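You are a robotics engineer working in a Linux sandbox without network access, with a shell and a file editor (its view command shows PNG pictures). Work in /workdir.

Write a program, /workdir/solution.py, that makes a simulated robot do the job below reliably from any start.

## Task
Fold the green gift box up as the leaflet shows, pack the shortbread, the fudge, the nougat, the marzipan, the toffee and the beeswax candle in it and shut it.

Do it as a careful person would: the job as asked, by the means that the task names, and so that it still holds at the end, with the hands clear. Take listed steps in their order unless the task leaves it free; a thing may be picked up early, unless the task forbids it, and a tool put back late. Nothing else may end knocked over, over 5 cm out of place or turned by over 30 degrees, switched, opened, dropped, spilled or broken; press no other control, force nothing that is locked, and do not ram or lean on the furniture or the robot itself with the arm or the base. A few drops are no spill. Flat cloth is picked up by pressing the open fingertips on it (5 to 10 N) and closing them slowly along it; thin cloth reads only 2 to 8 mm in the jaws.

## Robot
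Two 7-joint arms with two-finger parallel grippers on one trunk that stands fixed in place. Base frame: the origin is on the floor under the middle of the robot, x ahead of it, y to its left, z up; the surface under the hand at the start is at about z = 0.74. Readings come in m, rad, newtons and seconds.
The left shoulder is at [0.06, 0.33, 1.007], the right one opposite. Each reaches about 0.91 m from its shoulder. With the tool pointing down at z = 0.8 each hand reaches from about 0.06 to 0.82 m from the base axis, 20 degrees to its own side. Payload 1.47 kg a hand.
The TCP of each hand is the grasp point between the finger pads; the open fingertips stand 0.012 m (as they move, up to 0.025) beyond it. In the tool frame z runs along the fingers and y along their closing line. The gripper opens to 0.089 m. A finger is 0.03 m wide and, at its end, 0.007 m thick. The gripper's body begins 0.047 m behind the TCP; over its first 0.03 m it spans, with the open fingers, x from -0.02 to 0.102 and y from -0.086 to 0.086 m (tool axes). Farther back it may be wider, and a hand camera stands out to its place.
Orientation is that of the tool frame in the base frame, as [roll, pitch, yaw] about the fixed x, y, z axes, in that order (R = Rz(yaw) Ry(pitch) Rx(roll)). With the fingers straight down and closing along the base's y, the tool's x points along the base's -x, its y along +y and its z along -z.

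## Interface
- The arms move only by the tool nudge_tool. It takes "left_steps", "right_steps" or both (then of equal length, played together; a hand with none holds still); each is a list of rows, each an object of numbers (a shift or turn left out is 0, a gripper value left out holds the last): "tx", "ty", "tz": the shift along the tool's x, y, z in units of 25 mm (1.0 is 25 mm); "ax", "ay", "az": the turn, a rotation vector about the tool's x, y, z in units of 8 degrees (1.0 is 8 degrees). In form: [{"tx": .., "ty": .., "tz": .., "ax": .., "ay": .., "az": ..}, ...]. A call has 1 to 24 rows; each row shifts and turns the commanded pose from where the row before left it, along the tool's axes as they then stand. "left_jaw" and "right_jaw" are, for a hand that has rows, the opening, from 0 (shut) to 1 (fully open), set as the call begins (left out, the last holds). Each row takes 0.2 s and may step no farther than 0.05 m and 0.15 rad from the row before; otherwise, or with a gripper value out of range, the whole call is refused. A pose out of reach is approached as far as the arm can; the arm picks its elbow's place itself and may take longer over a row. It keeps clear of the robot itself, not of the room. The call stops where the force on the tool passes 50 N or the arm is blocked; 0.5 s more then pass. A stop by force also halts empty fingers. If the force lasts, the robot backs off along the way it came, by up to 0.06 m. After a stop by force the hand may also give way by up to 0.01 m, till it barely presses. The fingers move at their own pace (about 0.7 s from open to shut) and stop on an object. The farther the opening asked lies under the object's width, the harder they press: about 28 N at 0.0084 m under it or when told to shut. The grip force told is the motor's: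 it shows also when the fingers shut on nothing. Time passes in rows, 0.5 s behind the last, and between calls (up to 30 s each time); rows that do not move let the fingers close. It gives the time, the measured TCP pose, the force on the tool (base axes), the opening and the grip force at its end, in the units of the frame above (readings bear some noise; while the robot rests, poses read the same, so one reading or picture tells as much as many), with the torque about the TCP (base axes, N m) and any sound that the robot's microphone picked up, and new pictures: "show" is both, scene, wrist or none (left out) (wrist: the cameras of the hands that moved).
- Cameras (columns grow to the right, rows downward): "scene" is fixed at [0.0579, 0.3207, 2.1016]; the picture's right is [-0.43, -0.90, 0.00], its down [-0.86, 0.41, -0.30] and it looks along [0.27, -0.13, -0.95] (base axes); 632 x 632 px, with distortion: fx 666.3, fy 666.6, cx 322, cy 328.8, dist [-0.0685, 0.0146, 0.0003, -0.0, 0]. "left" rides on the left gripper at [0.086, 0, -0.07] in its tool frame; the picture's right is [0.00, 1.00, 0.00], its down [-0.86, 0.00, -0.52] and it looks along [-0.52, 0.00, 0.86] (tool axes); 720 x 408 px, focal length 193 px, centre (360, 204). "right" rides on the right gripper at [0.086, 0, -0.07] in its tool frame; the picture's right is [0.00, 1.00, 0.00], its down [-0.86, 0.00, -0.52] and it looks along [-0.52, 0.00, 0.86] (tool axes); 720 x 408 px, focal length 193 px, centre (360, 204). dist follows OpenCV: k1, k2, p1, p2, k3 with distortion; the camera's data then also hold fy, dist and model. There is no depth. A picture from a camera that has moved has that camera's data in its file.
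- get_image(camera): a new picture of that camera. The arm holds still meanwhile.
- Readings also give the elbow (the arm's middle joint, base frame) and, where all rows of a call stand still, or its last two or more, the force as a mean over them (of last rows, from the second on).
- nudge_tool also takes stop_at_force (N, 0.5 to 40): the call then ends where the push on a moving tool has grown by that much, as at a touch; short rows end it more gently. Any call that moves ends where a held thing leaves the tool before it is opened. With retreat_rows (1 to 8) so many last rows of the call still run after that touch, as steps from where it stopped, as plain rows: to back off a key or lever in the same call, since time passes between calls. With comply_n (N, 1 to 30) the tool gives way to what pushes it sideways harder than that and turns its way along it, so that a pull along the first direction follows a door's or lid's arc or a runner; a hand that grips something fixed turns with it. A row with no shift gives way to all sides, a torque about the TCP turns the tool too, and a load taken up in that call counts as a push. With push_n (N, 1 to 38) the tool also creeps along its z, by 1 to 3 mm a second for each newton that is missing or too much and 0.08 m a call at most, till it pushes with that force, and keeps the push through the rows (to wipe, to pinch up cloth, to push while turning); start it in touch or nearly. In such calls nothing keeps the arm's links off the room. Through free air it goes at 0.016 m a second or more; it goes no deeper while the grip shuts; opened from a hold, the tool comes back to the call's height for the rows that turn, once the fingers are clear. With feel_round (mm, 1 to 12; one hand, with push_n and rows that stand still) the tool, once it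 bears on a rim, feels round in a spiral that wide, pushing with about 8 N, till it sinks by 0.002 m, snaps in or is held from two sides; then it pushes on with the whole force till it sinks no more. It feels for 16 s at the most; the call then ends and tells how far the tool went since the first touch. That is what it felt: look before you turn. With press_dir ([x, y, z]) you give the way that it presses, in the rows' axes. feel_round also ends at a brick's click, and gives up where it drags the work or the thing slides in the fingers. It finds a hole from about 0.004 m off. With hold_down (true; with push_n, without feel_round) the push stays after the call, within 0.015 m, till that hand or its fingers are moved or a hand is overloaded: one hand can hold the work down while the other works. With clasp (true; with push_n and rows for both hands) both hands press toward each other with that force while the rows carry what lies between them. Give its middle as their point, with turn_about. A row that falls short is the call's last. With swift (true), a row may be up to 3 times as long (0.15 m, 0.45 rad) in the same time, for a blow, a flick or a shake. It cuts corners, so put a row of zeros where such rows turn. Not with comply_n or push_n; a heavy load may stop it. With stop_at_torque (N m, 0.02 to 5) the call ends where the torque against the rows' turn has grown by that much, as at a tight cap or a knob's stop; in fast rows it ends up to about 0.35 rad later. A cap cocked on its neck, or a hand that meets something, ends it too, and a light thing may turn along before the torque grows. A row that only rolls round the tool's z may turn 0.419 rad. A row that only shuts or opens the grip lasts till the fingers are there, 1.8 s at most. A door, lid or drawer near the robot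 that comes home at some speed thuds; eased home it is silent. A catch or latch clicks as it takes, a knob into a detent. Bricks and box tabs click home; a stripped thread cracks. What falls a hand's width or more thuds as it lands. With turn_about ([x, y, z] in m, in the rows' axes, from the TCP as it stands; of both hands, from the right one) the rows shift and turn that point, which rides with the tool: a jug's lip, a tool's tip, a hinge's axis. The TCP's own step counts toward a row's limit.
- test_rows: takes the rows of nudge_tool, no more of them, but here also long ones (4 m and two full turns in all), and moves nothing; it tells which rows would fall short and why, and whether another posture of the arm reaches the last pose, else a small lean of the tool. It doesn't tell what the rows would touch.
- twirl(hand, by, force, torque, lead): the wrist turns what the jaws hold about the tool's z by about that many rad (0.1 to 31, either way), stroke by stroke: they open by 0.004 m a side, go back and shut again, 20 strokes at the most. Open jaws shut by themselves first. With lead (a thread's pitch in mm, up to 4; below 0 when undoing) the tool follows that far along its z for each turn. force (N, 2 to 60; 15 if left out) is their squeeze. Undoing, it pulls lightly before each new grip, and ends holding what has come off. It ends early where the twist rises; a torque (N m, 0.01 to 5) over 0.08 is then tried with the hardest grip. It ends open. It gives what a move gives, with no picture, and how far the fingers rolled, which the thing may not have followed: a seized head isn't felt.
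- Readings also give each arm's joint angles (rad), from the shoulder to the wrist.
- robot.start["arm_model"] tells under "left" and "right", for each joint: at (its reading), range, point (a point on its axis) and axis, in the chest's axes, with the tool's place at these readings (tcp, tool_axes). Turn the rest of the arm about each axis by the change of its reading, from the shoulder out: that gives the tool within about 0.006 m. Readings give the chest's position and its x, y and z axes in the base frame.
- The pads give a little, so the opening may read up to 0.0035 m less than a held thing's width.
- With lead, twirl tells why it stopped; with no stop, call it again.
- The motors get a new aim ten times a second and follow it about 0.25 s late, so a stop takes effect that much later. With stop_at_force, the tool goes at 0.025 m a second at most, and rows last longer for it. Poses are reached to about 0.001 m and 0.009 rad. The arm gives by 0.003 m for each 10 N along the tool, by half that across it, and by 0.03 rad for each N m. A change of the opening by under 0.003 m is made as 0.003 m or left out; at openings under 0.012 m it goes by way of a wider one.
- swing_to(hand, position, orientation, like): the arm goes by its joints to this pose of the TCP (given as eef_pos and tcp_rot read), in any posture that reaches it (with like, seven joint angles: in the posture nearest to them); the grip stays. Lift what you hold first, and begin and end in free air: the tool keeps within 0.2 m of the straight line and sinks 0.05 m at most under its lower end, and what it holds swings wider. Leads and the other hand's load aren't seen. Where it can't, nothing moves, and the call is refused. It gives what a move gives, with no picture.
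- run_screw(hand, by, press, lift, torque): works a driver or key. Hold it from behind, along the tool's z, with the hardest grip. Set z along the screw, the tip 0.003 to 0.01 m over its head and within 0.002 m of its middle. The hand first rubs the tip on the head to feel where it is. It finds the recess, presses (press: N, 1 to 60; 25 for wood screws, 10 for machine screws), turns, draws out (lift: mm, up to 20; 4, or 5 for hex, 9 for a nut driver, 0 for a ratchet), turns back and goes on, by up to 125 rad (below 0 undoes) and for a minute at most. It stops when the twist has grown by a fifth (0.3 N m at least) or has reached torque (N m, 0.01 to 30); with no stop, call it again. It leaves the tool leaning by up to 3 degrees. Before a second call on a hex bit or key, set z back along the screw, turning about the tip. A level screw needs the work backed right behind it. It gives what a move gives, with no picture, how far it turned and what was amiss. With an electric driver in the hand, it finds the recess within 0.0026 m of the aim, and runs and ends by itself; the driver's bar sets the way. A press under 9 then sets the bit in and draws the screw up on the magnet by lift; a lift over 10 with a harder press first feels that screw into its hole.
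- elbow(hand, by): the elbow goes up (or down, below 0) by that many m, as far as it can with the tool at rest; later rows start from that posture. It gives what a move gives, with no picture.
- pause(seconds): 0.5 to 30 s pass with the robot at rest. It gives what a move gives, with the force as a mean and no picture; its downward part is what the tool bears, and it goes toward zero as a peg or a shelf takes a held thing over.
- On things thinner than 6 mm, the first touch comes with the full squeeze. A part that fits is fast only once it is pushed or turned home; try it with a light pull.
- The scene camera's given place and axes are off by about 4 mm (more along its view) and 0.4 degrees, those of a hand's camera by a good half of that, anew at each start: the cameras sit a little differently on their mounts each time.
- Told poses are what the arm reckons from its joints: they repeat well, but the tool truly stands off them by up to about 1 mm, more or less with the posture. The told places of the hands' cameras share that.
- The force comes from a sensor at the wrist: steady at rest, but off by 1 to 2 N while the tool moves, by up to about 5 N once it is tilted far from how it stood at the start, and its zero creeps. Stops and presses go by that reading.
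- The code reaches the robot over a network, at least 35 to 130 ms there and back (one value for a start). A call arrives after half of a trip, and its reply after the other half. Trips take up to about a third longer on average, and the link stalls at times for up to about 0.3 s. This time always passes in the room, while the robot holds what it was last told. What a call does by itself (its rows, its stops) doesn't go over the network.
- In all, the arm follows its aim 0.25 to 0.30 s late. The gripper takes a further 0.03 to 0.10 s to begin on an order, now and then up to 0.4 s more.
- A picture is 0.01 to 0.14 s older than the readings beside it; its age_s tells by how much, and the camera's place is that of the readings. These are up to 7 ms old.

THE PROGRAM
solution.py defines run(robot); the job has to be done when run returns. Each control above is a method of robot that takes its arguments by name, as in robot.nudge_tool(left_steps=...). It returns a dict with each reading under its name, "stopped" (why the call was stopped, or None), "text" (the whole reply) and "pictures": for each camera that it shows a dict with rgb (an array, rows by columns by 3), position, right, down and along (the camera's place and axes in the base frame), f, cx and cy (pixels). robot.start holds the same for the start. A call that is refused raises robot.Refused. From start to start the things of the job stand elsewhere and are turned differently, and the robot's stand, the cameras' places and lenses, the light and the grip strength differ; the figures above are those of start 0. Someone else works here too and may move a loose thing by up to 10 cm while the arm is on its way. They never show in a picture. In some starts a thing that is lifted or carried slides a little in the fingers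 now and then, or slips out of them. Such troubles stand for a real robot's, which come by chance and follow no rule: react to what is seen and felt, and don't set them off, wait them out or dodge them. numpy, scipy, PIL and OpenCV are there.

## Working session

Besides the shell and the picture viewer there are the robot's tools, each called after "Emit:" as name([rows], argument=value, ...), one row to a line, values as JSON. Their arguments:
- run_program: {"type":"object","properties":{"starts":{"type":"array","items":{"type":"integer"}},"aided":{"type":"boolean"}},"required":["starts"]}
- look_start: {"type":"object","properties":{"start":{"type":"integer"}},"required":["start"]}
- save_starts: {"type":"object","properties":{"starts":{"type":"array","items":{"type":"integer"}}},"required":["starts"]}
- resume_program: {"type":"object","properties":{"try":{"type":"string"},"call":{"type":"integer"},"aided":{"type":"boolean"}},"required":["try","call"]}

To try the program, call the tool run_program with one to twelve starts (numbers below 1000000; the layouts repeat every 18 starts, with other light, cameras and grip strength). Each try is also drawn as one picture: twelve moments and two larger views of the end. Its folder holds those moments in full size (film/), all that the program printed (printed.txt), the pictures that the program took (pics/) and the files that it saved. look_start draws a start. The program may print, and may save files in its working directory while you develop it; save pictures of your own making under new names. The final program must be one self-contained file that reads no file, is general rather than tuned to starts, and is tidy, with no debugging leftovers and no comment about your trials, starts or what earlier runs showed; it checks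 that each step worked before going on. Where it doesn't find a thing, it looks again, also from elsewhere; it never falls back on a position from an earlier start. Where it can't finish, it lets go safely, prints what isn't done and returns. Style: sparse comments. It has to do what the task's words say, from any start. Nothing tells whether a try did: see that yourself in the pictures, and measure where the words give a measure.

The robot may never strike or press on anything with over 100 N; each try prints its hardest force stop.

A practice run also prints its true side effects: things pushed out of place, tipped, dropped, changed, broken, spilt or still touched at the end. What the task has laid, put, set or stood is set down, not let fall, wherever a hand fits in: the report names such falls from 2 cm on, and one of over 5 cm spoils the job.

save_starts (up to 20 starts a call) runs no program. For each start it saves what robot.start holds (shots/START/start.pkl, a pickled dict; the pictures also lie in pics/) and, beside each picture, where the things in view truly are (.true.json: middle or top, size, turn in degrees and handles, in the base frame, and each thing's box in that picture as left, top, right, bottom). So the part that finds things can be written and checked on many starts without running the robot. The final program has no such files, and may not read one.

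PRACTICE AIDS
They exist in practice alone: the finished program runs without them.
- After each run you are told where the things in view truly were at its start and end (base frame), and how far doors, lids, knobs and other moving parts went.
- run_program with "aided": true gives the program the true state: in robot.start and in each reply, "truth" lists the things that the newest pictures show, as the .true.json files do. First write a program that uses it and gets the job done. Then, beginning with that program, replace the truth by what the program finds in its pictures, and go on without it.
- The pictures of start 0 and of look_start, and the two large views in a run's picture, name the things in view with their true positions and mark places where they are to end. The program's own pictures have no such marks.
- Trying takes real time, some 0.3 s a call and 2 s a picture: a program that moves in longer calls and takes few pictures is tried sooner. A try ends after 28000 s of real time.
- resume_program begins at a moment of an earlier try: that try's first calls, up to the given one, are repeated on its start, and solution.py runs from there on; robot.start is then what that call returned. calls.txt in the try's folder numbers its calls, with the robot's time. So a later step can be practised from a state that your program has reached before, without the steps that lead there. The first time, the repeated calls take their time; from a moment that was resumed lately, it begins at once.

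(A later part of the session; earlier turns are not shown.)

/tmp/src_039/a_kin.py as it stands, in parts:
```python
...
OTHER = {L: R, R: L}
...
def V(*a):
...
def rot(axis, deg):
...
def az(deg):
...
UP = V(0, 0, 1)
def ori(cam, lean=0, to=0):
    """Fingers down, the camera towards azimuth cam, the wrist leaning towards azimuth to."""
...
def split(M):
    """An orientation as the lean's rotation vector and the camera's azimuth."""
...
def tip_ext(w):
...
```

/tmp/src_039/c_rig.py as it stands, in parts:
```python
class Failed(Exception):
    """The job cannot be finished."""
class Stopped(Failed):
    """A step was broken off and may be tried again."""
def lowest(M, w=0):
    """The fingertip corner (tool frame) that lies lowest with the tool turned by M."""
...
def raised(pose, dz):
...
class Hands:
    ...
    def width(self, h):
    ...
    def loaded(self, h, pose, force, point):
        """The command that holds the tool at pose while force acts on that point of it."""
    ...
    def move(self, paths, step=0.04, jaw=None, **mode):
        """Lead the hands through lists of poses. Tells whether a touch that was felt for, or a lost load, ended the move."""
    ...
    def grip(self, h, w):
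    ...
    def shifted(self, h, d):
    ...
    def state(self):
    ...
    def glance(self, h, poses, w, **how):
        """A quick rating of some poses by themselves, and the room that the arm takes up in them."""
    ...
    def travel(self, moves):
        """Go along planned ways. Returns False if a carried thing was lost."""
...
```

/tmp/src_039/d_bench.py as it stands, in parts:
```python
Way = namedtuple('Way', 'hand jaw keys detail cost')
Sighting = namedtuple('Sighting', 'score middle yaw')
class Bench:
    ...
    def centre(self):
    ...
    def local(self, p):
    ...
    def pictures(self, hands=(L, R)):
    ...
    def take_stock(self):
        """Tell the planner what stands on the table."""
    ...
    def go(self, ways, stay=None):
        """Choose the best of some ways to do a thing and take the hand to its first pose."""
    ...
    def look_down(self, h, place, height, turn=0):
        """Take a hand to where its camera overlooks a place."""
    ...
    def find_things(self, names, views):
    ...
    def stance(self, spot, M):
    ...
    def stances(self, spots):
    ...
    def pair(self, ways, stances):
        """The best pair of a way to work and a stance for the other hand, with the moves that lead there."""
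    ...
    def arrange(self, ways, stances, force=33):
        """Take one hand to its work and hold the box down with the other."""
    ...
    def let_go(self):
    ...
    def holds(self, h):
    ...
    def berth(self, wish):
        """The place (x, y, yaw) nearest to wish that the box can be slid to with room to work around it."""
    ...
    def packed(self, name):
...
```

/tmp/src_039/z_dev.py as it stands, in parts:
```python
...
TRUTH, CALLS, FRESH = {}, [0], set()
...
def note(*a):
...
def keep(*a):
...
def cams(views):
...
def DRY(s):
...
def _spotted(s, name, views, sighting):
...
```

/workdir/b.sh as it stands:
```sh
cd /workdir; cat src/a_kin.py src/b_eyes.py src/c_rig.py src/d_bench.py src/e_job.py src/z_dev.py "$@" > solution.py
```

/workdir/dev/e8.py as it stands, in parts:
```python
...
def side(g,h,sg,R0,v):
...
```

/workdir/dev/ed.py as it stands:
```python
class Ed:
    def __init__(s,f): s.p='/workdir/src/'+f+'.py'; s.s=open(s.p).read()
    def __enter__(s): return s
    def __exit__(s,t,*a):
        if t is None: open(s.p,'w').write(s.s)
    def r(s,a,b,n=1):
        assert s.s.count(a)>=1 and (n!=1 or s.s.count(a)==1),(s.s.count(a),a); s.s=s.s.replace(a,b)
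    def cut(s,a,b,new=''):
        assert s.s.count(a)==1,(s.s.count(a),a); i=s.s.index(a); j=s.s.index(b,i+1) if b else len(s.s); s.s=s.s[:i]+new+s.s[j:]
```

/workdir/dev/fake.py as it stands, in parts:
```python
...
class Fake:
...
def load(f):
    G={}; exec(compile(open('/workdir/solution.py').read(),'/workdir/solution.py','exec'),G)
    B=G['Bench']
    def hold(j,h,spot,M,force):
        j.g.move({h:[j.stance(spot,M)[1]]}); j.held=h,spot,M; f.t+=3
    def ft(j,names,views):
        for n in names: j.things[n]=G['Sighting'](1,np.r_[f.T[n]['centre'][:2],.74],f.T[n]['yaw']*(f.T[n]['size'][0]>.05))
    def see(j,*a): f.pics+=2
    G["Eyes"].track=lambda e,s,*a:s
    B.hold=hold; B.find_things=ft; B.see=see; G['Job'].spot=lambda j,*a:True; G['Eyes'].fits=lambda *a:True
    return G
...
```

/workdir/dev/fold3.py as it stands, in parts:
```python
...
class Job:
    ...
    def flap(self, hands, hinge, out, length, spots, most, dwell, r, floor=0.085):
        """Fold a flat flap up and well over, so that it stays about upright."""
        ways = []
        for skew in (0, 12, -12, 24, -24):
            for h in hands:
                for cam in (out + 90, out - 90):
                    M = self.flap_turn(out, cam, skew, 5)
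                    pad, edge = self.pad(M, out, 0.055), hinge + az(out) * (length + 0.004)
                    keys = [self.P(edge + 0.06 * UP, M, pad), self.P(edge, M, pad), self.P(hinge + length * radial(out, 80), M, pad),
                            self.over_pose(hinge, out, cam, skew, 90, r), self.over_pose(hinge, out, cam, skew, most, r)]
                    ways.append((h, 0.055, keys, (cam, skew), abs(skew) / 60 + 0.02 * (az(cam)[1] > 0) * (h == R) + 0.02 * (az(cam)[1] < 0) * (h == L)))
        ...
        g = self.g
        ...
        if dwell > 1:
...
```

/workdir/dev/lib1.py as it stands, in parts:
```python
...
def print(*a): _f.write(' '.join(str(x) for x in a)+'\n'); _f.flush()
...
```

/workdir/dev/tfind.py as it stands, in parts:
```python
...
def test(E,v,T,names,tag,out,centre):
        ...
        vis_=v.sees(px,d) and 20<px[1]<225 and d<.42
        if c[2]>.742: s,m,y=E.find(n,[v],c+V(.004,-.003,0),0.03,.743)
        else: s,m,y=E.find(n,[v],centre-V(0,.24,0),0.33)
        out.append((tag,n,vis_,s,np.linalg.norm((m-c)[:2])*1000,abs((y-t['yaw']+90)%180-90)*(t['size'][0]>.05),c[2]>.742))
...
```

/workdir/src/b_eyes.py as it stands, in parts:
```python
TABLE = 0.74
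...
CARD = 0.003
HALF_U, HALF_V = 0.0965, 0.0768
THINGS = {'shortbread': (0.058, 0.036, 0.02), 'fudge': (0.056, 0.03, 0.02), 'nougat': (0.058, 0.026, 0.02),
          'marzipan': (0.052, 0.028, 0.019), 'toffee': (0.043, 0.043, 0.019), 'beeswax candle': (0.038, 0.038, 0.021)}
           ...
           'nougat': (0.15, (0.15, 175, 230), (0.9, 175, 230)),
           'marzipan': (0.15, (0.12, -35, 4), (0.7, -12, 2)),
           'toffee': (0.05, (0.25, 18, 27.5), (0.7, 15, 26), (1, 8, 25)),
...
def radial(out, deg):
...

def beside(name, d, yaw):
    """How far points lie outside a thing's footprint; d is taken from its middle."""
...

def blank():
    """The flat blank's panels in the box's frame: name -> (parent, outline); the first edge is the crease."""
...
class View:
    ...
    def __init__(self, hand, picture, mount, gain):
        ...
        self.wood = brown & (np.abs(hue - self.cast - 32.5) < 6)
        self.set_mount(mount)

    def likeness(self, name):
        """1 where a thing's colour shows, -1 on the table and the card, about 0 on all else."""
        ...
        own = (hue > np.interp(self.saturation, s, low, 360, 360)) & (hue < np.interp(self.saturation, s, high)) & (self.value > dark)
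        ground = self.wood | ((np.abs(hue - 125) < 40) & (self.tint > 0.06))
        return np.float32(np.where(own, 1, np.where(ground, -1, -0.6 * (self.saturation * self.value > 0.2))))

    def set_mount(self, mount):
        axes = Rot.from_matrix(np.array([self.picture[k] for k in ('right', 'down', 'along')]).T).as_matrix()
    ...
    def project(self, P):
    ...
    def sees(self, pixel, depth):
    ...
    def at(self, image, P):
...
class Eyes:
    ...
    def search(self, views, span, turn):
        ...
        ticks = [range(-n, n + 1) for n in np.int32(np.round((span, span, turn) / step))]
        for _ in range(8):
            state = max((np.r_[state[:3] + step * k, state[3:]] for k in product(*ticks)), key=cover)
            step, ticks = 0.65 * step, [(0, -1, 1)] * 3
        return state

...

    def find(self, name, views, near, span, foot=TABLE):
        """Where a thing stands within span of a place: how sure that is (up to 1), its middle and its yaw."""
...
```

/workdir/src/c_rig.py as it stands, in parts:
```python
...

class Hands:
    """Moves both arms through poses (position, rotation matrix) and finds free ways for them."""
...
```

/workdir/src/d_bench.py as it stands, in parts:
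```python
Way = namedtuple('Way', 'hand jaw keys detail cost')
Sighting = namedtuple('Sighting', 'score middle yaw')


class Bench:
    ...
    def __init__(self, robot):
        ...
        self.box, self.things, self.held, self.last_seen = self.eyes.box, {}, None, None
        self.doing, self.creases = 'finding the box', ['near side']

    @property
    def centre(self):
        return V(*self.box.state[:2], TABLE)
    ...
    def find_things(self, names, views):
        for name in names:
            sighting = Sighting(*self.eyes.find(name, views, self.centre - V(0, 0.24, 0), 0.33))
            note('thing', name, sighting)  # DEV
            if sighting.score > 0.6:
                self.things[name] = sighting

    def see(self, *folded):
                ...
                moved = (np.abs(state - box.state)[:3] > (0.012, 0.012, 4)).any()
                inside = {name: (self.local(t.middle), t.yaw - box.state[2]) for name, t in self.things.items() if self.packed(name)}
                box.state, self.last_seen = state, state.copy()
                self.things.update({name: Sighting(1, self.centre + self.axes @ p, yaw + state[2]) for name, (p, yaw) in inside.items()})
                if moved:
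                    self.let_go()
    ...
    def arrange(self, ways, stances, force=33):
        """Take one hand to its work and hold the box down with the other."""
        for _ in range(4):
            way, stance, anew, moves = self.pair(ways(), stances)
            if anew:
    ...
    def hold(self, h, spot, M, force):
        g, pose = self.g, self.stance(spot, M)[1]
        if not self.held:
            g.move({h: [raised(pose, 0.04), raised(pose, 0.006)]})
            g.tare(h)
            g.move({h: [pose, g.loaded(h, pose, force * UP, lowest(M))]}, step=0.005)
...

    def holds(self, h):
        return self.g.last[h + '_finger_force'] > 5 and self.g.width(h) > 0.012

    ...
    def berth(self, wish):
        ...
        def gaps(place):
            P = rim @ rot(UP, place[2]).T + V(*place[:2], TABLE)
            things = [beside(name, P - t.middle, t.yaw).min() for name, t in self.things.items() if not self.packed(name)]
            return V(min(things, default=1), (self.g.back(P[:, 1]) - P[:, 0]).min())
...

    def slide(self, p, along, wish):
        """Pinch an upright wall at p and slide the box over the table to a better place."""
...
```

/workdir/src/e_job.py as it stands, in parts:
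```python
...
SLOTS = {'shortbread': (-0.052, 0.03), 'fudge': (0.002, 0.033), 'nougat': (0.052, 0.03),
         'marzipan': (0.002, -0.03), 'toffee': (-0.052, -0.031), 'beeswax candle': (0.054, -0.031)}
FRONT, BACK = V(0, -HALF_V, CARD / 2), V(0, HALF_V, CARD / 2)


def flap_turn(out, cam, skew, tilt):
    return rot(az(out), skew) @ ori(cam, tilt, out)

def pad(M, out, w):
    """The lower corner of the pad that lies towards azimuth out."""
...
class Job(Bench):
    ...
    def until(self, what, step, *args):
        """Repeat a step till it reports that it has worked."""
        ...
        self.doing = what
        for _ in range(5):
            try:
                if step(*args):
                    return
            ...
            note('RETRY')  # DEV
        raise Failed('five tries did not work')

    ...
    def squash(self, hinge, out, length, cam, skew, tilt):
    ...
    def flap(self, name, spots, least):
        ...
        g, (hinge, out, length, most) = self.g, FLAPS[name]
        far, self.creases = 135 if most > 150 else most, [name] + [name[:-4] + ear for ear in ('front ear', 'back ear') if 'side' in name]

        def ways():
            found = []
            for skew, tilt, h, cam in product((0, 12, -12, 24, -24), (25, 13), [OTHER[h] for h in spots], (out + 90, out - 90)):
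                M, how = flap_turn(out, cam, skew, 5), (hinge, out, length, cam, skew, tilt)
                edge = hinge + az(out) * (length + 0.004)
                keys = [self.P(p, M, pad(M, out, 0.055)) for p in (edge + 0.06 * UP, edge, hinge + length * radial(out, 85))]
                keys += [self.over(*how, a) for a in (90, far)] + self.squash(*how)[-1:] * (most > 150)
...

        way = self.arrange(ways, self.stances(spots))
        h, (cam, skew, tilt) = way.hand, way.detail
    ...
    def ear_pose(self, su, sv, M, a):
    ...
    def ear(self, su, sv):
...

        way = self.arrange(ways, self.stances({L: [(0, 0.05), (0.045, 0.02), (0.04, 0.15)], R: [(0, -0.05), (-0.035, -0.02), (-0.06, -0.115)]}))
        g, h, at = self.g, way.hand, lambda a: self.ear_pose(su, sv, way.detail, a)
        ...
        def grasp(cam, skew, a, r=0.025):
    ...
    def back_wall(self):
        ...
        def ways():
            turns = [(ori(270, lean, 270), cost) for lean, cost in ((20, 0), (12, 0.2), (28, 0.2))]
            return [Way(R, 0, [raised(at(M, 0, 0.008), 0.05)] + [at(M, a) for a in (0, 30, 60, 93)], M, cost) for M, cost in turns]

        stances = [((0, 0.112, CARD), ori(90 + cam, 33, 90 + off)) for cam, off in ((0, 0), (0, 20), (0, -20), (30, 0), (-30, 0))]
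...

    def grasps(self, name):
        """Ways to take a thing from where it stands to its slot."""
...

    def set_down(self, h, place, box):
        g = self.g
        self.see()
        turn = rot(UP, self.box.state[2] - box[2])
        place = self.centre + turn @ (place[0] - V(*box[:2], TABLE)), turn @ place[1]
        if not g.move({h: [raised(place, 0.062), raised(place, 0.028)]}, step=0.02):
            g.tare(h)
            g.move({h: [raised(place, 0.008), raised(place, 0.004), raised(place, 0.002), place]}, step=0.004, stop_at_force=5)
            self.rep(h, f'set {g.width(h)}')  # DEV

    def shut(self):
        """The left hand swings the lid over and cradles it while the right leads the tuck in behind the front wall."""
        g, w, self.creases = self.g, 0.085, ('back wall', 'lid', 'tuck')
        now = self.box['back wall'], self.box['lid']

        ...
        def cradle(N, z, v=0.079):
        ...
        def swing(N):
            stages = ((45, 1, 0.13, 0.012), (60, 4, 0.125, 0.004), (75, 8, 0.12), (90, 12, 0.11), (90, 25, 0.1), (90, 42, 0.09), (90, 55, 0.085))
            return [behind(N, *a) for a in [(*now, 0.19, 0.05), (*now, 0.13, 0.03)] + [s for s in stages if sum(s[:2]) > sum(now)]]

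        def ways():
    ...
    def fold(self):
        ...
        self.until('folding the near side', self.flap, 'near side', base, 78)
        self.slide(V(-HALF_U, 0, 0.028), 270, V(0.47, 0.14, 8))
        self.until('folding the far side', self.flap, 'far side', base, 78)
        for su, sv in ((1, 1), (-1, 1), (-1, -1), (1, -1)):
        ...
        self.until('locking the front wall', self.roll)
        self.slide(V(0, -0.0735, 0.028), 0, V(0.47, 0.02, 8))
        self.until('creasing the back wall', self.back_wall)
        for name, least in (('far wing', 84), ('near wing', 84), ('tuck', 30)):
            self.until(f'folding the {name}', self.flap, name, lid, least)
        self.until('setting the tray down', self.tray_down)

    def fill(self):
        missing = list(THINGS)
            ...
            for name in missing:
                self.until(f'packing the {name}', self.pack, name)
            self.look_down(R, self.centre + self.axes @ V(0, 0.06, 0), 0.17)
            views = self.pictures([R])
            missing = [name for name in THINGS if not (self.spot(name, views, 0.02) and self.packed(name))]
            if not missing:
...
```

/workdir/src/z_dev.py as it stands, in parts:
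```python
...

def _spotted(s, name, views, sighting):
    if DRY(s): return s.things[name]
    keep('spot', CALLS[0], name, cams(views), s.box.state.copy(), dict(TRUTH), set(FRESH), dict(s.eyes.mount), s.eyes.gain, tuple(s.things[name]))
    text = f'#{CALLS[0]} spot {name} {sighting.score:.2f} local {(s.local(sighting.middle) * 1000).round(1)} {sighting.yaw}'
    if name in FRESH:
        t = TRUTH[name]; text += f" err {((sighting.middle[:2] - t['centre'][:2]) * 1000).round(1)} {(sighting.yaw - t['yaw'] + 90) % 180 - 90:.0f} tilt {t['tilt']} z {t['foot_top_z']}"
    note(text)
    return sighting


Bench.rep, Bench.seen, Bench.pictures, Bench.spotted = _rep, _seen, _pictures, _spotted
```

```bash
cd /workdir && cat > /tmp/e2.py <<'EOF'
import sys; sys.path.insert(0,'dev')
from ed import Ed
with Ed('b_eyes') as e:
    e.r("'marzipan': (0.15, (0.12, -35, 4), (0.7, -12, 2))", "'marzipan': (0.15, (0.12, -35, 18), (0.3, -28, 11), (0.45, -22, 3), (0.7, -12, 2))")
    e.cut("def beside(name, d, yaw):", "def blank():", '''class Thing(namedtuple('Thing', 'score middle yaw size')):
    """A sighting: how sure it is (up to 1), the middle of the foot, the yaw, and the size as the thing lies."""

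    @property
    def round(self):
        return self.size[0] == self.size[1]

    def beside(self, P):
        """How far points lie outside the footprint."""
        q = np.abs((P - self.middle) @ rot(UP, self.yaw))[..., :2]
        return np.linalg.norm(q, axis=-1) - self.size[0] / 2 if self.round else (q - V(*self.size[:2]) / 2).max(-1)

    def outline(self):
        half = V(*self.size) / 2
        ring = np.clip([az(a) * (half[0] if self.round else 0.04) for a in range(0, 360, 10)], -half, half)
        return self.middle + ring @ rot(UP, self.yaw).T + self.size[2] * UP

    def near(self, other, gap):
        turn = 0 if self.round else (self.yaw - other.yaw + 90) % 180 - 90
        return self.size == other.size and np.linalg.norm(self.middle - other.middle) < gap and abs(turn) < 12


''')
    e.r("""        self.set_mount(mount)

    def likeness""", """        self.ground = self.wood | ((np.abs(hue - self.cast - 125) < 40) & (self.tint > 0.06))
        self.set_mount(mount)

    def likeness""")
    e.cut("        ground = self.wood | ((np.abs(hue - 125)", "    def set_mount", '''        glare = (self.value > 0.45) * np.minimum(0.6, 3 * cv2.blur(np.float32(own), (31, 31)))
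        return np.float32(np.select([own, self.ground, self.saturation * self.value > 0.2], [1, -1, -0.6], glare))

    def clear(self, P):
        """Whether the table or the card shows through these points."""
        return self.at(cv2.erode(np.float32(self.ground), np.ones((3, 3))), P) > 0.5

''')
    e.cut("    def find(self, name, views, near, span, foot=TABLE):", None, '''    def find(self, name, views, near, span):
        """The best sighting of a thing within span of a place; it may lie flat or on its side."""
        (length, width, height), found = THINGS[name], []
        proofs = [(view, view.likeness(name)) for view in views]
        for size in ((length, width, height), (length, height, width)):
            thing = self.match(size, proofs, near, span, 0.001 if span < 0.06 else 0.003)
            found.append(thing if span < 0.06 else self.match(size, proofs, thing.middle, 0.008, 0.001))
        return found[1] if found[1].score > max(0.7, found[0].score + 0.04) else found[0]

    def match(self, size, proofs, near, span, cell):
        """What has a thing's colour both at its foot and at its top is its footprint."""
        n, m = round(0.042 / cell), round((span + 0.042) / cell)
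        ticks = np.arange(-m, m + 1) * cell
        P = near + np.stack(np.meshgrid(ticks, ticks, 0), -1)[:, :, 0]
        top = P + size[2] * UP
        proof = sum(np.minimum(view.at(image, P), view.at(image, top)) for view, image in proofs)
        seen = sum(view.sees(*view.project(top)) for view, _ in proofs)
        lettering = cv2.getStructuringElement(cv2.MORPH_ELLIPSE, (round(0.009 / cell),) * 2)
        proof, found = cv2.morphologyEx(np.float32(proof / np.maximum(seen, 1)), cv2.MORPH_CLOSE, lettering), []
        for yaw in np.arange(0, 180, 2000 * cell) if size[0] > size[1] else [0]:
            out = Thing(0, P[n, n], yaw, size).beside(P[:2 * n + 1, :2 * n + 1])
            inner = np.clip(0.5 - out / cell, 0, 1)
            ring = np.clip(0.5 - (out - 0.006) / cell, 0, 1) - inner
            _, score, _, (j, i) = cv2.minMaxLoc(cv2.matchTemplate(proof, np.float32(inner / inner.sum() - ring / ring.sum()) / 2, cv2.TM_CCORR))
            found.append(Thing(score, P[i + n, j + n], yaw, size))
        return max(found, key=lambda thing: thing.score)
''')
with Ed('c_rig') as e:
    e.r('''class Hands:''', '''def beside_gripper(pose, w, P):
    """How far points lie outside the gripper and its camera."""
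    q = (P - pose[0]) @ pose[1]
    behind = tip_ext(w) - q[:, 2]
    thick = np.interp(behind, (0.03, 0.045, 0.075, 0.1), (0.015, 0.02, 0.02, 0.036))
    wide = w / 2 + np.interp(behind, (0, 0.03, 0.045, 0.07), (0.007, 0.01, 0.021, 0.055 - 0.13 * w))
    camera = np.linalg.norm(q - (0.09, 0, -0.072), axis=1) - 0.023
    return np.minimum(camera, np.max([np.abs(q[:, 0]) - thick, np.abs(q[:, 1]) - wide, -behind], 0))


class Hands:''')
with Ed('d_bench') as e:
    e.r("Sighting = namedtuple('Sighting', 'score middle yaw')\n", "")
    e.r("""['near side']

""", """['near side']
        self.mooring, self.moored = None, None

""")
    e.r("""sighting = Sighting(*self.eyes.find(name, views, self.centre - V(0, 0.24, 0), 0.33))
            note('thing', name, sighting)  # DEV
            if sighting.score > 0.6:
                self.things[name] = sighting
""", """thing = self.eyes.find(name, views, self.centre - V(0, 0.24, 0), 0.36)
            self.spotted(name, views, thing)  # DEV
            if thing.score > 0.6:
                self.things[name] = thing

    def update(self, state):
        \"\"\"Take the box to be in a new state; what is packed goes with it.\"\"\"
        turn, inside = state[2] - self.box.state[2], {name: self.local(t.middle) for name, t in self.things.items() if self.packed(name)}
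        self.box.state = state
        for name, p in inside.items():
            self.things[name] = self.things[name]._replace(middle=self.centre + self.axes @ p, yaw=self.things[name].yaw + turn)
""")
    e.cut("                inside = {name: (self.local(t.middle), t.yaw", "                if moved:", """                self.update(state)
                self.last_seen = state.copy()
""")
    e.cut("        for _ in range(4):\n            way, stance, anew", "    def hold(", """        way, stance, anew, moves = self.pair(ways, stances)
        if anew:
            self.let_go()
        self.g.travel(moves)
        self.confirm()
        self.hold(OTHER[way.hand], *stance, force)
        if anew:
            self.confirm()
        return way

    def confirm(self):
        if self.see():
            raise Stopped('the box has moved')

""")
    e.r("""        g, pose = self.g, self.stance(spot, M)[1]
""", """        g, pose = self.g, self.stance(spot, M)[1]
        # An arm that gives by much more than this counts as blocked.
        force = min(force, 0.033 / np.linalg.norm(g.loaded(h, pose, UP, lowest(M))[0] - pose[0]))
""")
    e.r("beside(name, P - t.middle, t.yaw).min()", "t.beside(P).min()")
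    e.cut("    def slide(self, p, along, wish):", None, '''    def moor(self):
        """Bring the box to a good place to work at, unless it still lies where it was last brought to."""
        if self.mooring and (self.moored is None or (np.abs(self.box.state[:3] - self.moored) > (0.03, 0.04, 10)).any()):
            self.slide(*self.mooring)
            self.moored = self.box.state[:3].copy()

    def slide(self, p, along, wish):
        """Pinch an upright wall at p and slide the box over the table towards the place wished for."""
        g, shift = self.g, self.berth(wish) - self.box.state[:3]
        note('berth', self.box.state[:3], shift)  # DEV
        if (np.abs(shift) < (0.008, 0.02, 5)).all():
            return

        def poses(M, part):
            turns = [(t * V(*shift[:2], 0), rot(UP, t * shift[2])) for t in np.linspace(0, part, 5)]
            return [self.P(d @ self.axes + turn @ p, turn @ M) for d, turn in turns]

        self.let_go()
        turns = [(ori(cam, lean, to), lean / 100) for cam in (along, along + 180) for lean, to in ((0, 0), (12, along), (12, along + 180))]
        way = self.go([Way(h, 0.04, [raised(poses(M, part)[0], 0.045)] + poses(M, part), (M, part), cost + 0.8 * (1 - part) + 0.1 * (h == L))
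                       for h in (L, R) for M, cost in turns for part in (1, 0.5)])
        self.confirm()
        h, path = way.hand, poses(*way.detail)
        g.move({h: [raised(path[0], 0.035), path[0]]}, step=0.02)
        g.grip(h, 0)
        self.rep(h, 'pinch')  # DEV
        g.move({h: path[1:]}, step=0.012)
        g.grip(h, 0.04)
        g.move({h: [raised(path[-1], 0.06)]})
        self.update(np.r_[self.box.state[:3] + way.detail[1] * shift, self.box.state[3:]])
        self.confirm()
''')
with Ed('e_job') as e:
    e.r("""        for _ in range(5):
            try:
                if step""", """        for _ in range(8):
            try:
                self.moor()
                if step""")
    e.r("'five tries did not work'", "'repeating it does not help'")
    e.r("'toffee': (-0.052, -0.031), 'beeswax candle': (0.054, -0.031)", "'toffee': (-0.05, -0.031), 'beeswax candle': (0.053, -0.031)")
    e.cut("""        def ways():
            found = []
            for skew, tilt""", "        way = self.arrange(ways, self.stances(spots))", """        ways = []
        for skew, tilt, h, cam in product((0, 12, -12, 24, -24), (25, 13), [OTHER[h] for h in spots], (out + 90, out - 90)):
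            M, how = flap_turn(out, cam, skew, 5), (hinge, out, length, cam, skew, tilt)
            edge = hinge + az(out) * (length + 0.004)
            keys = [self.P(p, M, pad(M, out, 0.055)) for p in (edge + 0.06 * UP, edge, hinge + length * radial(out, 85))]
            keys += [self.over(*how, a) for a in (90, far)] + self.squash(*how)[-1:] * (most > 150)
            ways.append(Way(h, 0.055, keys, how[3:], (abs(skew) + 25 - tilt) / 60 + 0.02 * ((az(cam)[1] > 0.5) == (h == R))))
""")
    e.r("if 'side' in name]\n\n", "if 'side' in name]\n")
    e.cut("""
        def ways():
            found = []
            for (h, own)""", "        way = self.arrange(ways, self.stances({L: [(0, 0.05), (0.045", """        ways = []
        for (h, own), to in product(((L, 90), (R, 270)), [out + su * sv * t for t in (0, 35, 70, -30)]):
            for cam, lean in [(own + t, 10) for t in (0, 45, -45, 90, -90)] + [(to + t, 20) for t in (180, 0, 150, 210)]:
                M = ori(cam, lean, to)
                keys = [self.ear_pose(su, sv, M, a) for a in (-58, -20, 20, 60, 110, 163)]
                cost = lean / 200 + 0.05 * (1 - az(cam) @ az(own)) + 0.1 * (1 - az(to) @ az(out + su * sv * 15))
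                ways.append(Way(h, 0, [raised(keys[0], 0.06)] + keys + [raised(keys[3], 0.065)], M, cost))
""")
    e.r("""        def ways():
            return [Way(R, 0.045, [grasp(cam, skew, first, 0.07), grasp(cam, skew, first), grasp(cam, skew, 91)], (cam, skew), abs(skew) / 60)
                    for skew in (0, -10, -20, 10) for cam in (0, 180)]

""", """        ways = [Way(R, 0.045, [grasp(cam, skew, first, 0.07), grasp(cam, skew, first), grasp(cam, skew, 91)], (cam, skew), abs(skew) / 60)
                for skew in (0, -10, -20, 10) for cam in (0, 180)]
""")
    e.r("""        def ways():
            return [Way(R, w, path(cam, skew), (cam, skew), abs(skew) / 60) for skew in (0, -10, -20, 10) for cam in (0, 180)]

""", """        ways = [Way(R, w, path(cam, skew), (cam, skew), abs(skew) / 60) for skew in (0, -10, -20, 10) for cam in (0, 180)]
""")
    e.r("""
        def ways():
            turns = [(ori(270, lean, 270), cost) for lean, cost in ((20, 0), (12, 0.2), (28, 0.2))]
            return [Way(R, 0, [raised(at(M, 0, 0.008), 0.05)] + [at(M, a) for a in (0, 30, 60, 93)], M, cost) for M, cost in turns]

""", """        turns = [(ori(270, lean, 270), cost) for lean, cost in ((20, 0), (12, 0.2), (28, 0.2))]
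        ways = [Way(R, 0, [raised(at(M, 0, 0.008), 0.05)] + [at(M, a) for a in (0, 30, 60, 93)], M, cost) for M, cost in turns]
""")
    e.r("""        def ways():
            return [Way(L, w, [raised(swing(N)[0], 0.05)] + swing(N) + [cradle(N, 0.024)], N, 0) for N in (ori(0, 30, 90), ori(180, 30, 90))]

""", """        ways = [Way(L, w, [raised(swing(N)[0], 0.05)] + swing(N) + [cradle(N, 0.024)], N, 0) for N in (ori(0, 30, 90), ori(180, 30, 90))]
""")
    e.r("""            return [behind(N, *a) for a in [(*now, 0.19, 0.05), (*now, 0.13, 0.03)] + [s for s in stages if sum(s[:2]) > sum(now)]]
""", """            approach = [(*now, np.interp(sum(now), (60, 145), (along, 0.085)), gap) for along, gap in ((0.19, 0.05), (0.13, 0.03), (0.13, 0.025))]
            return [behind(N, *a) for a in approach + [s for s in stages if sum(s[:2]) > sum(now)]]
""")
    e.r("now = self.box['back wall'], self.box['lid']", "now = self.box['back wall'], min(self.box['lid'], 55)")
    e.cut("    def grasps(self, name):", "    def set_down(", '''    def grasps(self, name, views, bumps):
        """Ways to take a thing from where it lies to its slot. Where no view shows the table through it, space may be taken up."""
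        g, thing, slot, ways = self.g, self.things[name], self.slot(name), []
        solid = np.vstack([self.box.outline()] + [t.outline() for other, t in self.things.items() if other != name])
        solid = np.vstack([solid - dz * UP for dz in (0, 0.02, 0.04)])
        solid = solid[solid[:, 2] > TABLE + 0.006]
        around = thing.middle + np.mgrid[-0.12:0.121:0.008, -0.12:0.121:0.008, 0.012:0.11:0.012].reshape(3, 1, -1).T
        unseen = around[~np.any([view.clear(around) for view in views], 0) & (thing.beside(around) > 0.008)]
        for turn, shift in product(range(0, 360, 30 if thing.round else 90), V(0, 1, -1) * (0.005 if thing.round else 0.01)):
            lengthwise, cam = turn % 180 == 90 and not thing.round, thing.yaw + turn
            size = thing.size[0 if lengthwise else 1]
            for lean, to in ((0, 0), (12, cam), (12, cam + 180), (20, cam + 180), (10, cam + 90), (10, cam - 90)):
                def over(target, way):
                    M = ori(way, lean, to + way - cam)
                    return target.middle + shift * az(way) + (0.007 + 0.0002 * lean) * UP - M @ V(0, 0, tip_ext(size)), M

                pick = over(thing, cam)
                gap = beside_gripper(pick, size, solid).min()
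                w = size + np.clip(gap, 0.007, 0.018)
                cost = (0.1 * lengthwise + 12 * abs(shift) + lean / 100 + abs(pick[1][2, 1]) + 60 * max(0, 0.01 - gap)
                        + 0.12 * np.sqrt((beside_gripper(pick, w, unseen) < 0.003).sum()) + sum(0.5 * (pick[1][:, 1] @ y) ** 6 for y in bumps))
                for end in slot.yaw + V(180, 0) + 90 * lengthwise:
                    place = over(slot, end)
                    tight = 60 * max(0, 0.004 - beside_gripper(place, size, solid).min())
                    ways += [Way(h, w, [raised(pick, 0.065), pick], (size, place), cost + tight + extra - 0.04 * az(own) @ (az(cam) + az(end)))
                             for h, own, extra in ((R, 270, 0.08), (L, 90, 0.33))]
        rated = []
        for way in sorted(ways, key=lambda w: w.cost):
            if len(rated) == 40:
                break
            score = g.glance(way.hand, way.keys, way.jaw)[0] > 0.1 and g.glance(way.hand, [raised(way.detail[1], 0.062), way.detail[1]], way.jaw)[0]
            if score > 0.15:
                rated.append(way._replace(cost=way.cost + 1 - score))
        return rated

    def slot(self, name):
        return self.things[name]._replace(middle=self.centre + self.axes @ V(*SLOTS[name], CARD), yaw=self.box.state[2] + 90)

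    def spot(self, name, views, expected, gap):
        """Look closely at a thing; tells whether it lies as expected."""
        thing = self.eyes.find(name, views, expected.middle, 0.025)
        self.spotted(name, views, thing)  # DEV
        self.things[name] = thing if thing.score > 0.5 else expected
        return thing.score > 0.5 and thing.near(expected, gap)

    def seek(self, name):
        """Look down on where a thing was last, and if need be all over the table. Returns the views."""
        places, views = [self.centre + V(x, y, 0) for x, y in ((0, -0.25), (0, 0), (0.08, -0.4), (-0.1, -0.3))], []
        if name in self.things:
            places.insert(0, self.things.pop(name).middle)
        for place in places:
            for shift in (V(0, -0.03, 0), V(0.11, 0.05, 0)):
                self.look_down(R, place + shift, 0.19, -75)
                views += self.pictures([R])
            self.find_things([other for other in THINGS if not self.packed(other)], views[-2:])
            if name in self.things:
                return views
        raise Failed(f'the {name} is not found')

    def pack(self, name, bumps):
        g, self.creases = self.g, ['back wall']
        views = self.seek(name)
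        self.take_stock()
        planned, box = self.things[name], self.box.state[:3].copy()
        way = self.go(self.grasps(name, views, bumps))
        h, (size, place), (p, M) = way.hand, way.detail, way.keys[1]
        for height, step in ((0.028, 0.02), (0, 0.005)):
            if not self.spot(name, self.pictures([h]), planned, 0.012):
                return False
            thing = self.things[name]
            turn = rot(UP, (thing.yaw - planned.yaw + 90) % 180 - 90)
            pose = raised((thing.middle + turn @ (p - planned.middle), turn @ M), height + CARD * self.packed(name))
            if g.move({h: [pose] * 2}, step=step, stop_at_force=8):
                bumps.append(M[:, 1])
                return False
        for w in np.arange(size - 0.005, 0.01, -0.005)[:4]:
            g.grip(h, w)
            self.rep(h, f"grip {size} {g.width(h)} {g.last[h + '_finger_force']}")  # DEV
            if self.holds(h, 7):
                break
        else:
            raise Stopped('the fingers shut on nothing')
        g.carrying, size = h, g.width(h)
        del self.things[name]
        carried = (not g.move({h: [g.shifted(h, 0.065 * UP)]}, step=0.02) and self.holds(h)
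                   and self.go([Way(h, g.jaw[h], [raised(place, 0.062), place], None, 0)]) and self.holds(h) and self.set_down(h, place, box))
        g.carrying = None
        g.grip(h, size + 0.009)
        p, M = g.cmd[h]
        g.move({h: [(V(*p[:2], TABLE + 0.11), M)] * 2}, step=0.02)
        self.things[name] = thing._replace(middle=V(*p[:2], TABLE))
        return carried and self.spot(name, self.pictures([h]), self.slot(name), 0.01)

''')
    e.cut("    def set_down(", "    def shut(", '''    def set_down(self, h, place, box):
        g = self.g
        self.see()
        turn = rot(UP, self.box.state[2] - box[2])
        place = self.centre + turn @ (place[0] - V(*box[:2], TABLE)), turn @ place[1]
        if g.move({h: [raised(place, 0.062), raised(place, 0.028)]}, step=0.02):
            return False
        g.move({h: [raised(place, 0.008), raised(place, 0.004), raised(place, 0.002), place]}, step=0.004, stop_at_force=5)
        self.rep(h, f"set {g.width(h)} {g.last[h + '_finger_force']}")  # DEV
        return self.holds(h)

''')
    e.r("        self.slide(V(-HALF_U, 0, 0.028), 270, V(0.47, 0.14, 8))\n", "        self.mooring, self.moored = BY_SIDE, None\n")
    e.r("""        self.slide(V(0, -0.0735, 0.028), 0, V(0.47, 0.02, 8))
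        self.until('creasing the back wall', self.back_wall)
""", """        self.mooring, self.moored = BY_FRONT, None
        self.until('creasing the back wall', self.back_wall)
        self.mooring = None
""")
    e.r("""self.tray_down)
""", """self.tray_down)
        self.mooring = BY_FRONT
""")
    e.r("FRONT, BACK = V(0, -HALF_V, CARD / 2), V(0, HALF_V, CARD / 2)\n", """FRONT, BACK = V(0, -HALF_V, CARD / 2), V(0, HALF_V, CARD / 2)
# To slide the box: where a wall is pinched, the azimuth along that wall, and the x, y and yaw that suit both arms best.
BY_SIDE = V(-HALF_U, 0, 0.028), 270, V(0.47, 0.14, 8)
BY_FRONT = V(0, -0.0735, 0.028), 0, V(0.47, 0.02, 8)
""")
    e.r("self.pack, name)", "self.pack, name, [])")
    e.r("if not (self.spot(name, views, 0.02) and self.packed(name))]", "if not self.spot(name, views, self.slot(name), 0.018)]")
with Ed('d_bench') as e:
    e.r("""    def holds(self, h):
        return self.g.last[h + '_finger_force'] > 5 and self.g.width(h) > 0.012""", """    def holds(self, h, force=2.5):
        return self.g.last[h + '_finger_force'] > force and self.g.width(h) > 0.012""")
with Ed('z_dev') as e:
    e.cut("def _spotted(", "Bench.rep,", '''def _spotted(s, name, views, sighting):
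    if DRY(s): return
    keep('spot', CALLS[0], name, cams(views), s.box.state.copy(), dict(TRUTH), set(FRESH), dict(s.eyes.mount), s.eyes.gain, tuple(sighting))
    text = f'#{CALLS[0]} spot{len(views)} {name.split()[-1]} {sighting.score:.2f} local {(s.local(sighting.middle) * 1000).round(1)} {sighting.yaw}' + ' SIDE' * (sighting.size != THINGS[name])
    if name in FRESH:
        t = TRUTH[name]; text += f" err {((sighting.middle[:2] - t['centre'][:2]) * 1000).round(1)} {(sighting.yaw - t['yaw'] + 90) % 180 - 90:.0f} tilt {t['tilt']} z {t['foot_top_z']}"
    note(text)


''')
EOF
python /tmp/e2.py && python - <<'EOF'
s=open('/workdir/dev/fake.py').read()
s=s.replace("""j.things[n]=G['Sighting'](1,np.r_[f.T[n]['centre'][:2],.74],f.T[n]['yaw']*(f.T[n]['size'][0]>.05))""","""j.things[n]=G['Thing'](1,np.r_[f.T[n]['centre'][:2],.74],f.T[n]['yaw']*(f.T[n]['size'][0]>.05),G['THINGS'][n])
    def spot(j,n,v,e,gap): j.things[n]=e; return True
    G['View'].clear=lambda v,P:np.ones(P.shape[:2],bool)""").replace("G['Job'].spot=lambda j,*a:True","G['Job'].spot=spot")
open('/workdir/dev/fake.py','w').write(s)
s=open('/workdir/dev/tfind.py').read()
s=s.replace("s,m,y=E.find(n,[v],c+V(.004,-.003,0),0.03,.743)","s,m,y,z=E.find(n,[v],c+V(.004,-.003,0),0.025)").replace("if c[2]>.742:","if c[2]>.742 or len(names)==1:").replace("s,m,y=E.find(n,[v],centre-V(0,.24,0),0.33)","s,m,y,z=E.find(n,[v],V(centre[0],centre[1]-.24,TABLE),0.36)\n        if (z!=THINGS[n])!=(t['tilt']>45) or t['tilt']>45: print('posture',tag,n,round(s,2),z,t['tilt'],((m-c)*1000).round(1))")
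open('/workdir/dev/tfind.py','w').write(s)
EOF
sh b.sh; export OMP_NUM_THREADS=1; time python dev/tfind.py 039_start{2,6,9,10,11,14,15,16,17} 038_start13; time python dev/tfind.py
```

```text
shortbread 58 score [0.36 0.67 0.89] in box [0.91, 0.86, 0.93, 0.87, 0.9, 0.89, 0.85, 0.88, 0.91, 0.85, 0.9, 0.85, 0.92, 0.88, 0.91] err [1.  7.1] 6.0 false [(0.57, '039_start9#13'), (0.58, '038_start13#12')] missed [('039_start9#233', 0.4), ('038_start13#175', 0.39)]
fudge 50 score [0.36 0.72 0.85] in box [0.85, 0.81, 0.87, 0.82, 0.84, 0.85, 0.76, 0.86, 0.86, 0.8, 0.86, 0.8, 0.87, 0.79, 0.87] err [1.  3.2] 5.0 false [(0.41, '038_start13#271'), (0.42, '038_start13#12')] missed []
nougat 50 score [0.36 0.7  0.85] in box [0.85, 0.86, 0.91, 0.89, 0.86, 0.85, 0.89, 0.86, 0.89, 0.91, 0.88, 0.87, 0.79, 0.9, 0.9] err [1.  4.1] 1.0 false [(0.31, '039_start6#333'), (0.35, '039_start17#15')] missed []
marzipan 61 score [0.64 0.68 0.79] in box [0.79, 0.78, 0.79, 0.8, 0.78, 0.76, 0.8, 0.81, 0.78, 0.79, 0.75, 0.82, 0.78, 0.8] err [1.  5.4] 2.0 false [(0.38, '039_start9#13'), (0.39, '038_start13#271')] missed [('039_start15#148', 0.27)]
toffee 55 score [0.25 0.69 0.8 ] in box [0.69, 0.76, 0.69, 0.76, 0.7, 0.74, 0.69, 0.7, 0.65, 0.75, 0.73, 0.74, 0.72] err [1.  4.5] 0.0 false [(0.31, '039_start17#15'), (0.37, '039_start10#13')] missed []
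beeswax candle 43 score [0.3  0.65 0.84] in box [0.76, 0.84, 0.81, 0.85, 0.78, 0.83, 0.8, 0.88, 0.74, 0.8, 0.77, 0.87, 0.79] err [1.4 3.2] 0.0 false [(0.32, '039_start10#13'), (0.34, '039_start6#113')] missed []
shortbread 28 score [0.44 0.67 0.87] in box [0.91, 0.91] err [2.  5.8] 3.0 false [(0.56, '038_start8#12'), (0.58, '038_start13#12')] missed [('038_start13#175', 0.39)]
fudge 29 score [0.49 0.7  0.82] in box [0.87, 0.88] err [1.4 6.3] 3.0 false [(0.42, '038_start13#12'), (0.44, '038_start1#192')] missed [('038_start1#192', 0.44), ('038_start12#161', 0.31)]
nougat 30 score [0.39 0.66 0.8 ] in box [0.9, 0.89] err [1.7 5.8] 2.0 false [(0.31, '038_start7#127'), (0.31, '038_start7#63')] missed []
marzipan 31 score [0.52 0.7  0.79] in box [0.8, 0.77] err [2.2 7.1] 3.0 false [(0.28, '038_start7#127'), (0.39, '038_start13#271')] missed []
toffee 31 score [0.32 0.72 0.82] in box [0.72, 0.73] err [1.4 5.8] 0.0 false [(0.29, '038_start7#12'), (0.31, '038_start7#162')] missed []
beeswax candle 28 score [0.3  0.75 0.85] in box [0.79, 0.75, 0.75] err [1.4 6.7] 0.0 false [(0.31, 'shot6'), (0.32, '038_start12#111')] missed []
real	1m8.575s
user	2m14.838s
sys	0m0.424s

real	0m32.863s
user	1m4.597s
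sys	0m0.279s
```

```bash
cd /workdir && export OMP_NUM_THREADS=1; python -u dev/tfind.py 039_start{2,6,9,10,11,14,15,16,17} 038_start13 | grep posture; time python dev/fake.py 0 4 5 11 14 9
```

```text
posture 039_start14#336 shortbread 0.74 (0.058, 0.02, 0.036) 90 [-1. -1.  0.]
posture 039_start14#336 shortbread 0.74 (0.058, 0.02, 0.036) 90 [-1. -1.  0.]
posture 039_start14#339 shortbread 0.87 (0.058, 0.02, 0.036) 90 [2. 0. 0.]
posture 039_start14#343 shortbread 0.8 (0.058, 0.02, 0.036) 90 [-1.  0.  0.]
0 t=717 n=300+137 cpu=23 gap=0.011 LRLR|R|(.44,.28,7)RL|L|R/.15|R|L|R|R|RL|(.45,.19,7)RR.62|L|L/.40|L|LR|RR/.18RR|RRRR|RRR/.19R|RRRR|RRRR|RRRRR|LLR []
4 t=710 n=297+135 cpu=40 gap=0.011 LRLR|R|(.37,.22,2)RL|L|R|R|R.54|R|R|RL|(.40,.11,6)RR.62|L|R/.40|L|LR|RRRR|RRR/.21R|RRRR|RRRR|RRRR|RRRRR|LLR []
5 t=666 n=292+137 cpu=30 gap=0.011 LR/.22LR/.16|R|(.54,.22,9)RL|L|L|R|L|R|R|RL|(.55,.12,5)RR.62|L|R/.20|L.62|LR|RRRR|RRRR|RR/.34R/.18R|RRR/.15R|RRRR|RR/.43R/.15RR|LLR []
11 t=646 n=288+137 cpu=22 gap=0.011 LR/.22LR/.16|R|(.53,.21,10)RL|L|L|R|L|R|R|RL|(.53,.12,10)RR.62|L|R/.20|L.65|LR|RRRR|RRRR|RRRR|RRRR|RR/.22RR|RR/.18RRR|LLR []
14 t=665 n=291+135 cpu=30 gap=0.011 LRLR|R|(.46,.21,5)RL|L|R|R|R|R|R|RL|(.48,.10,5)RR.62|L|R|L.65|LR|RRRR|RRRR|RRRR|RRRR|RRRR|RR/.18RRR|LLR []
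9 t=667 n=292+137 cpu=28 gap=0.011 LRLR|R|(.54,.20,6)RL|L|L|R|L|R|R|RL|(.49,.13,6)R.68R.62|L|R/.20|L.65|LR|RRRR|RRRR|RRRR|RR/.22RR|RRRR|RR/.26RRR|LLR []
real	1m31.174s
user	2m54.230s
sys	0m0.535s
```

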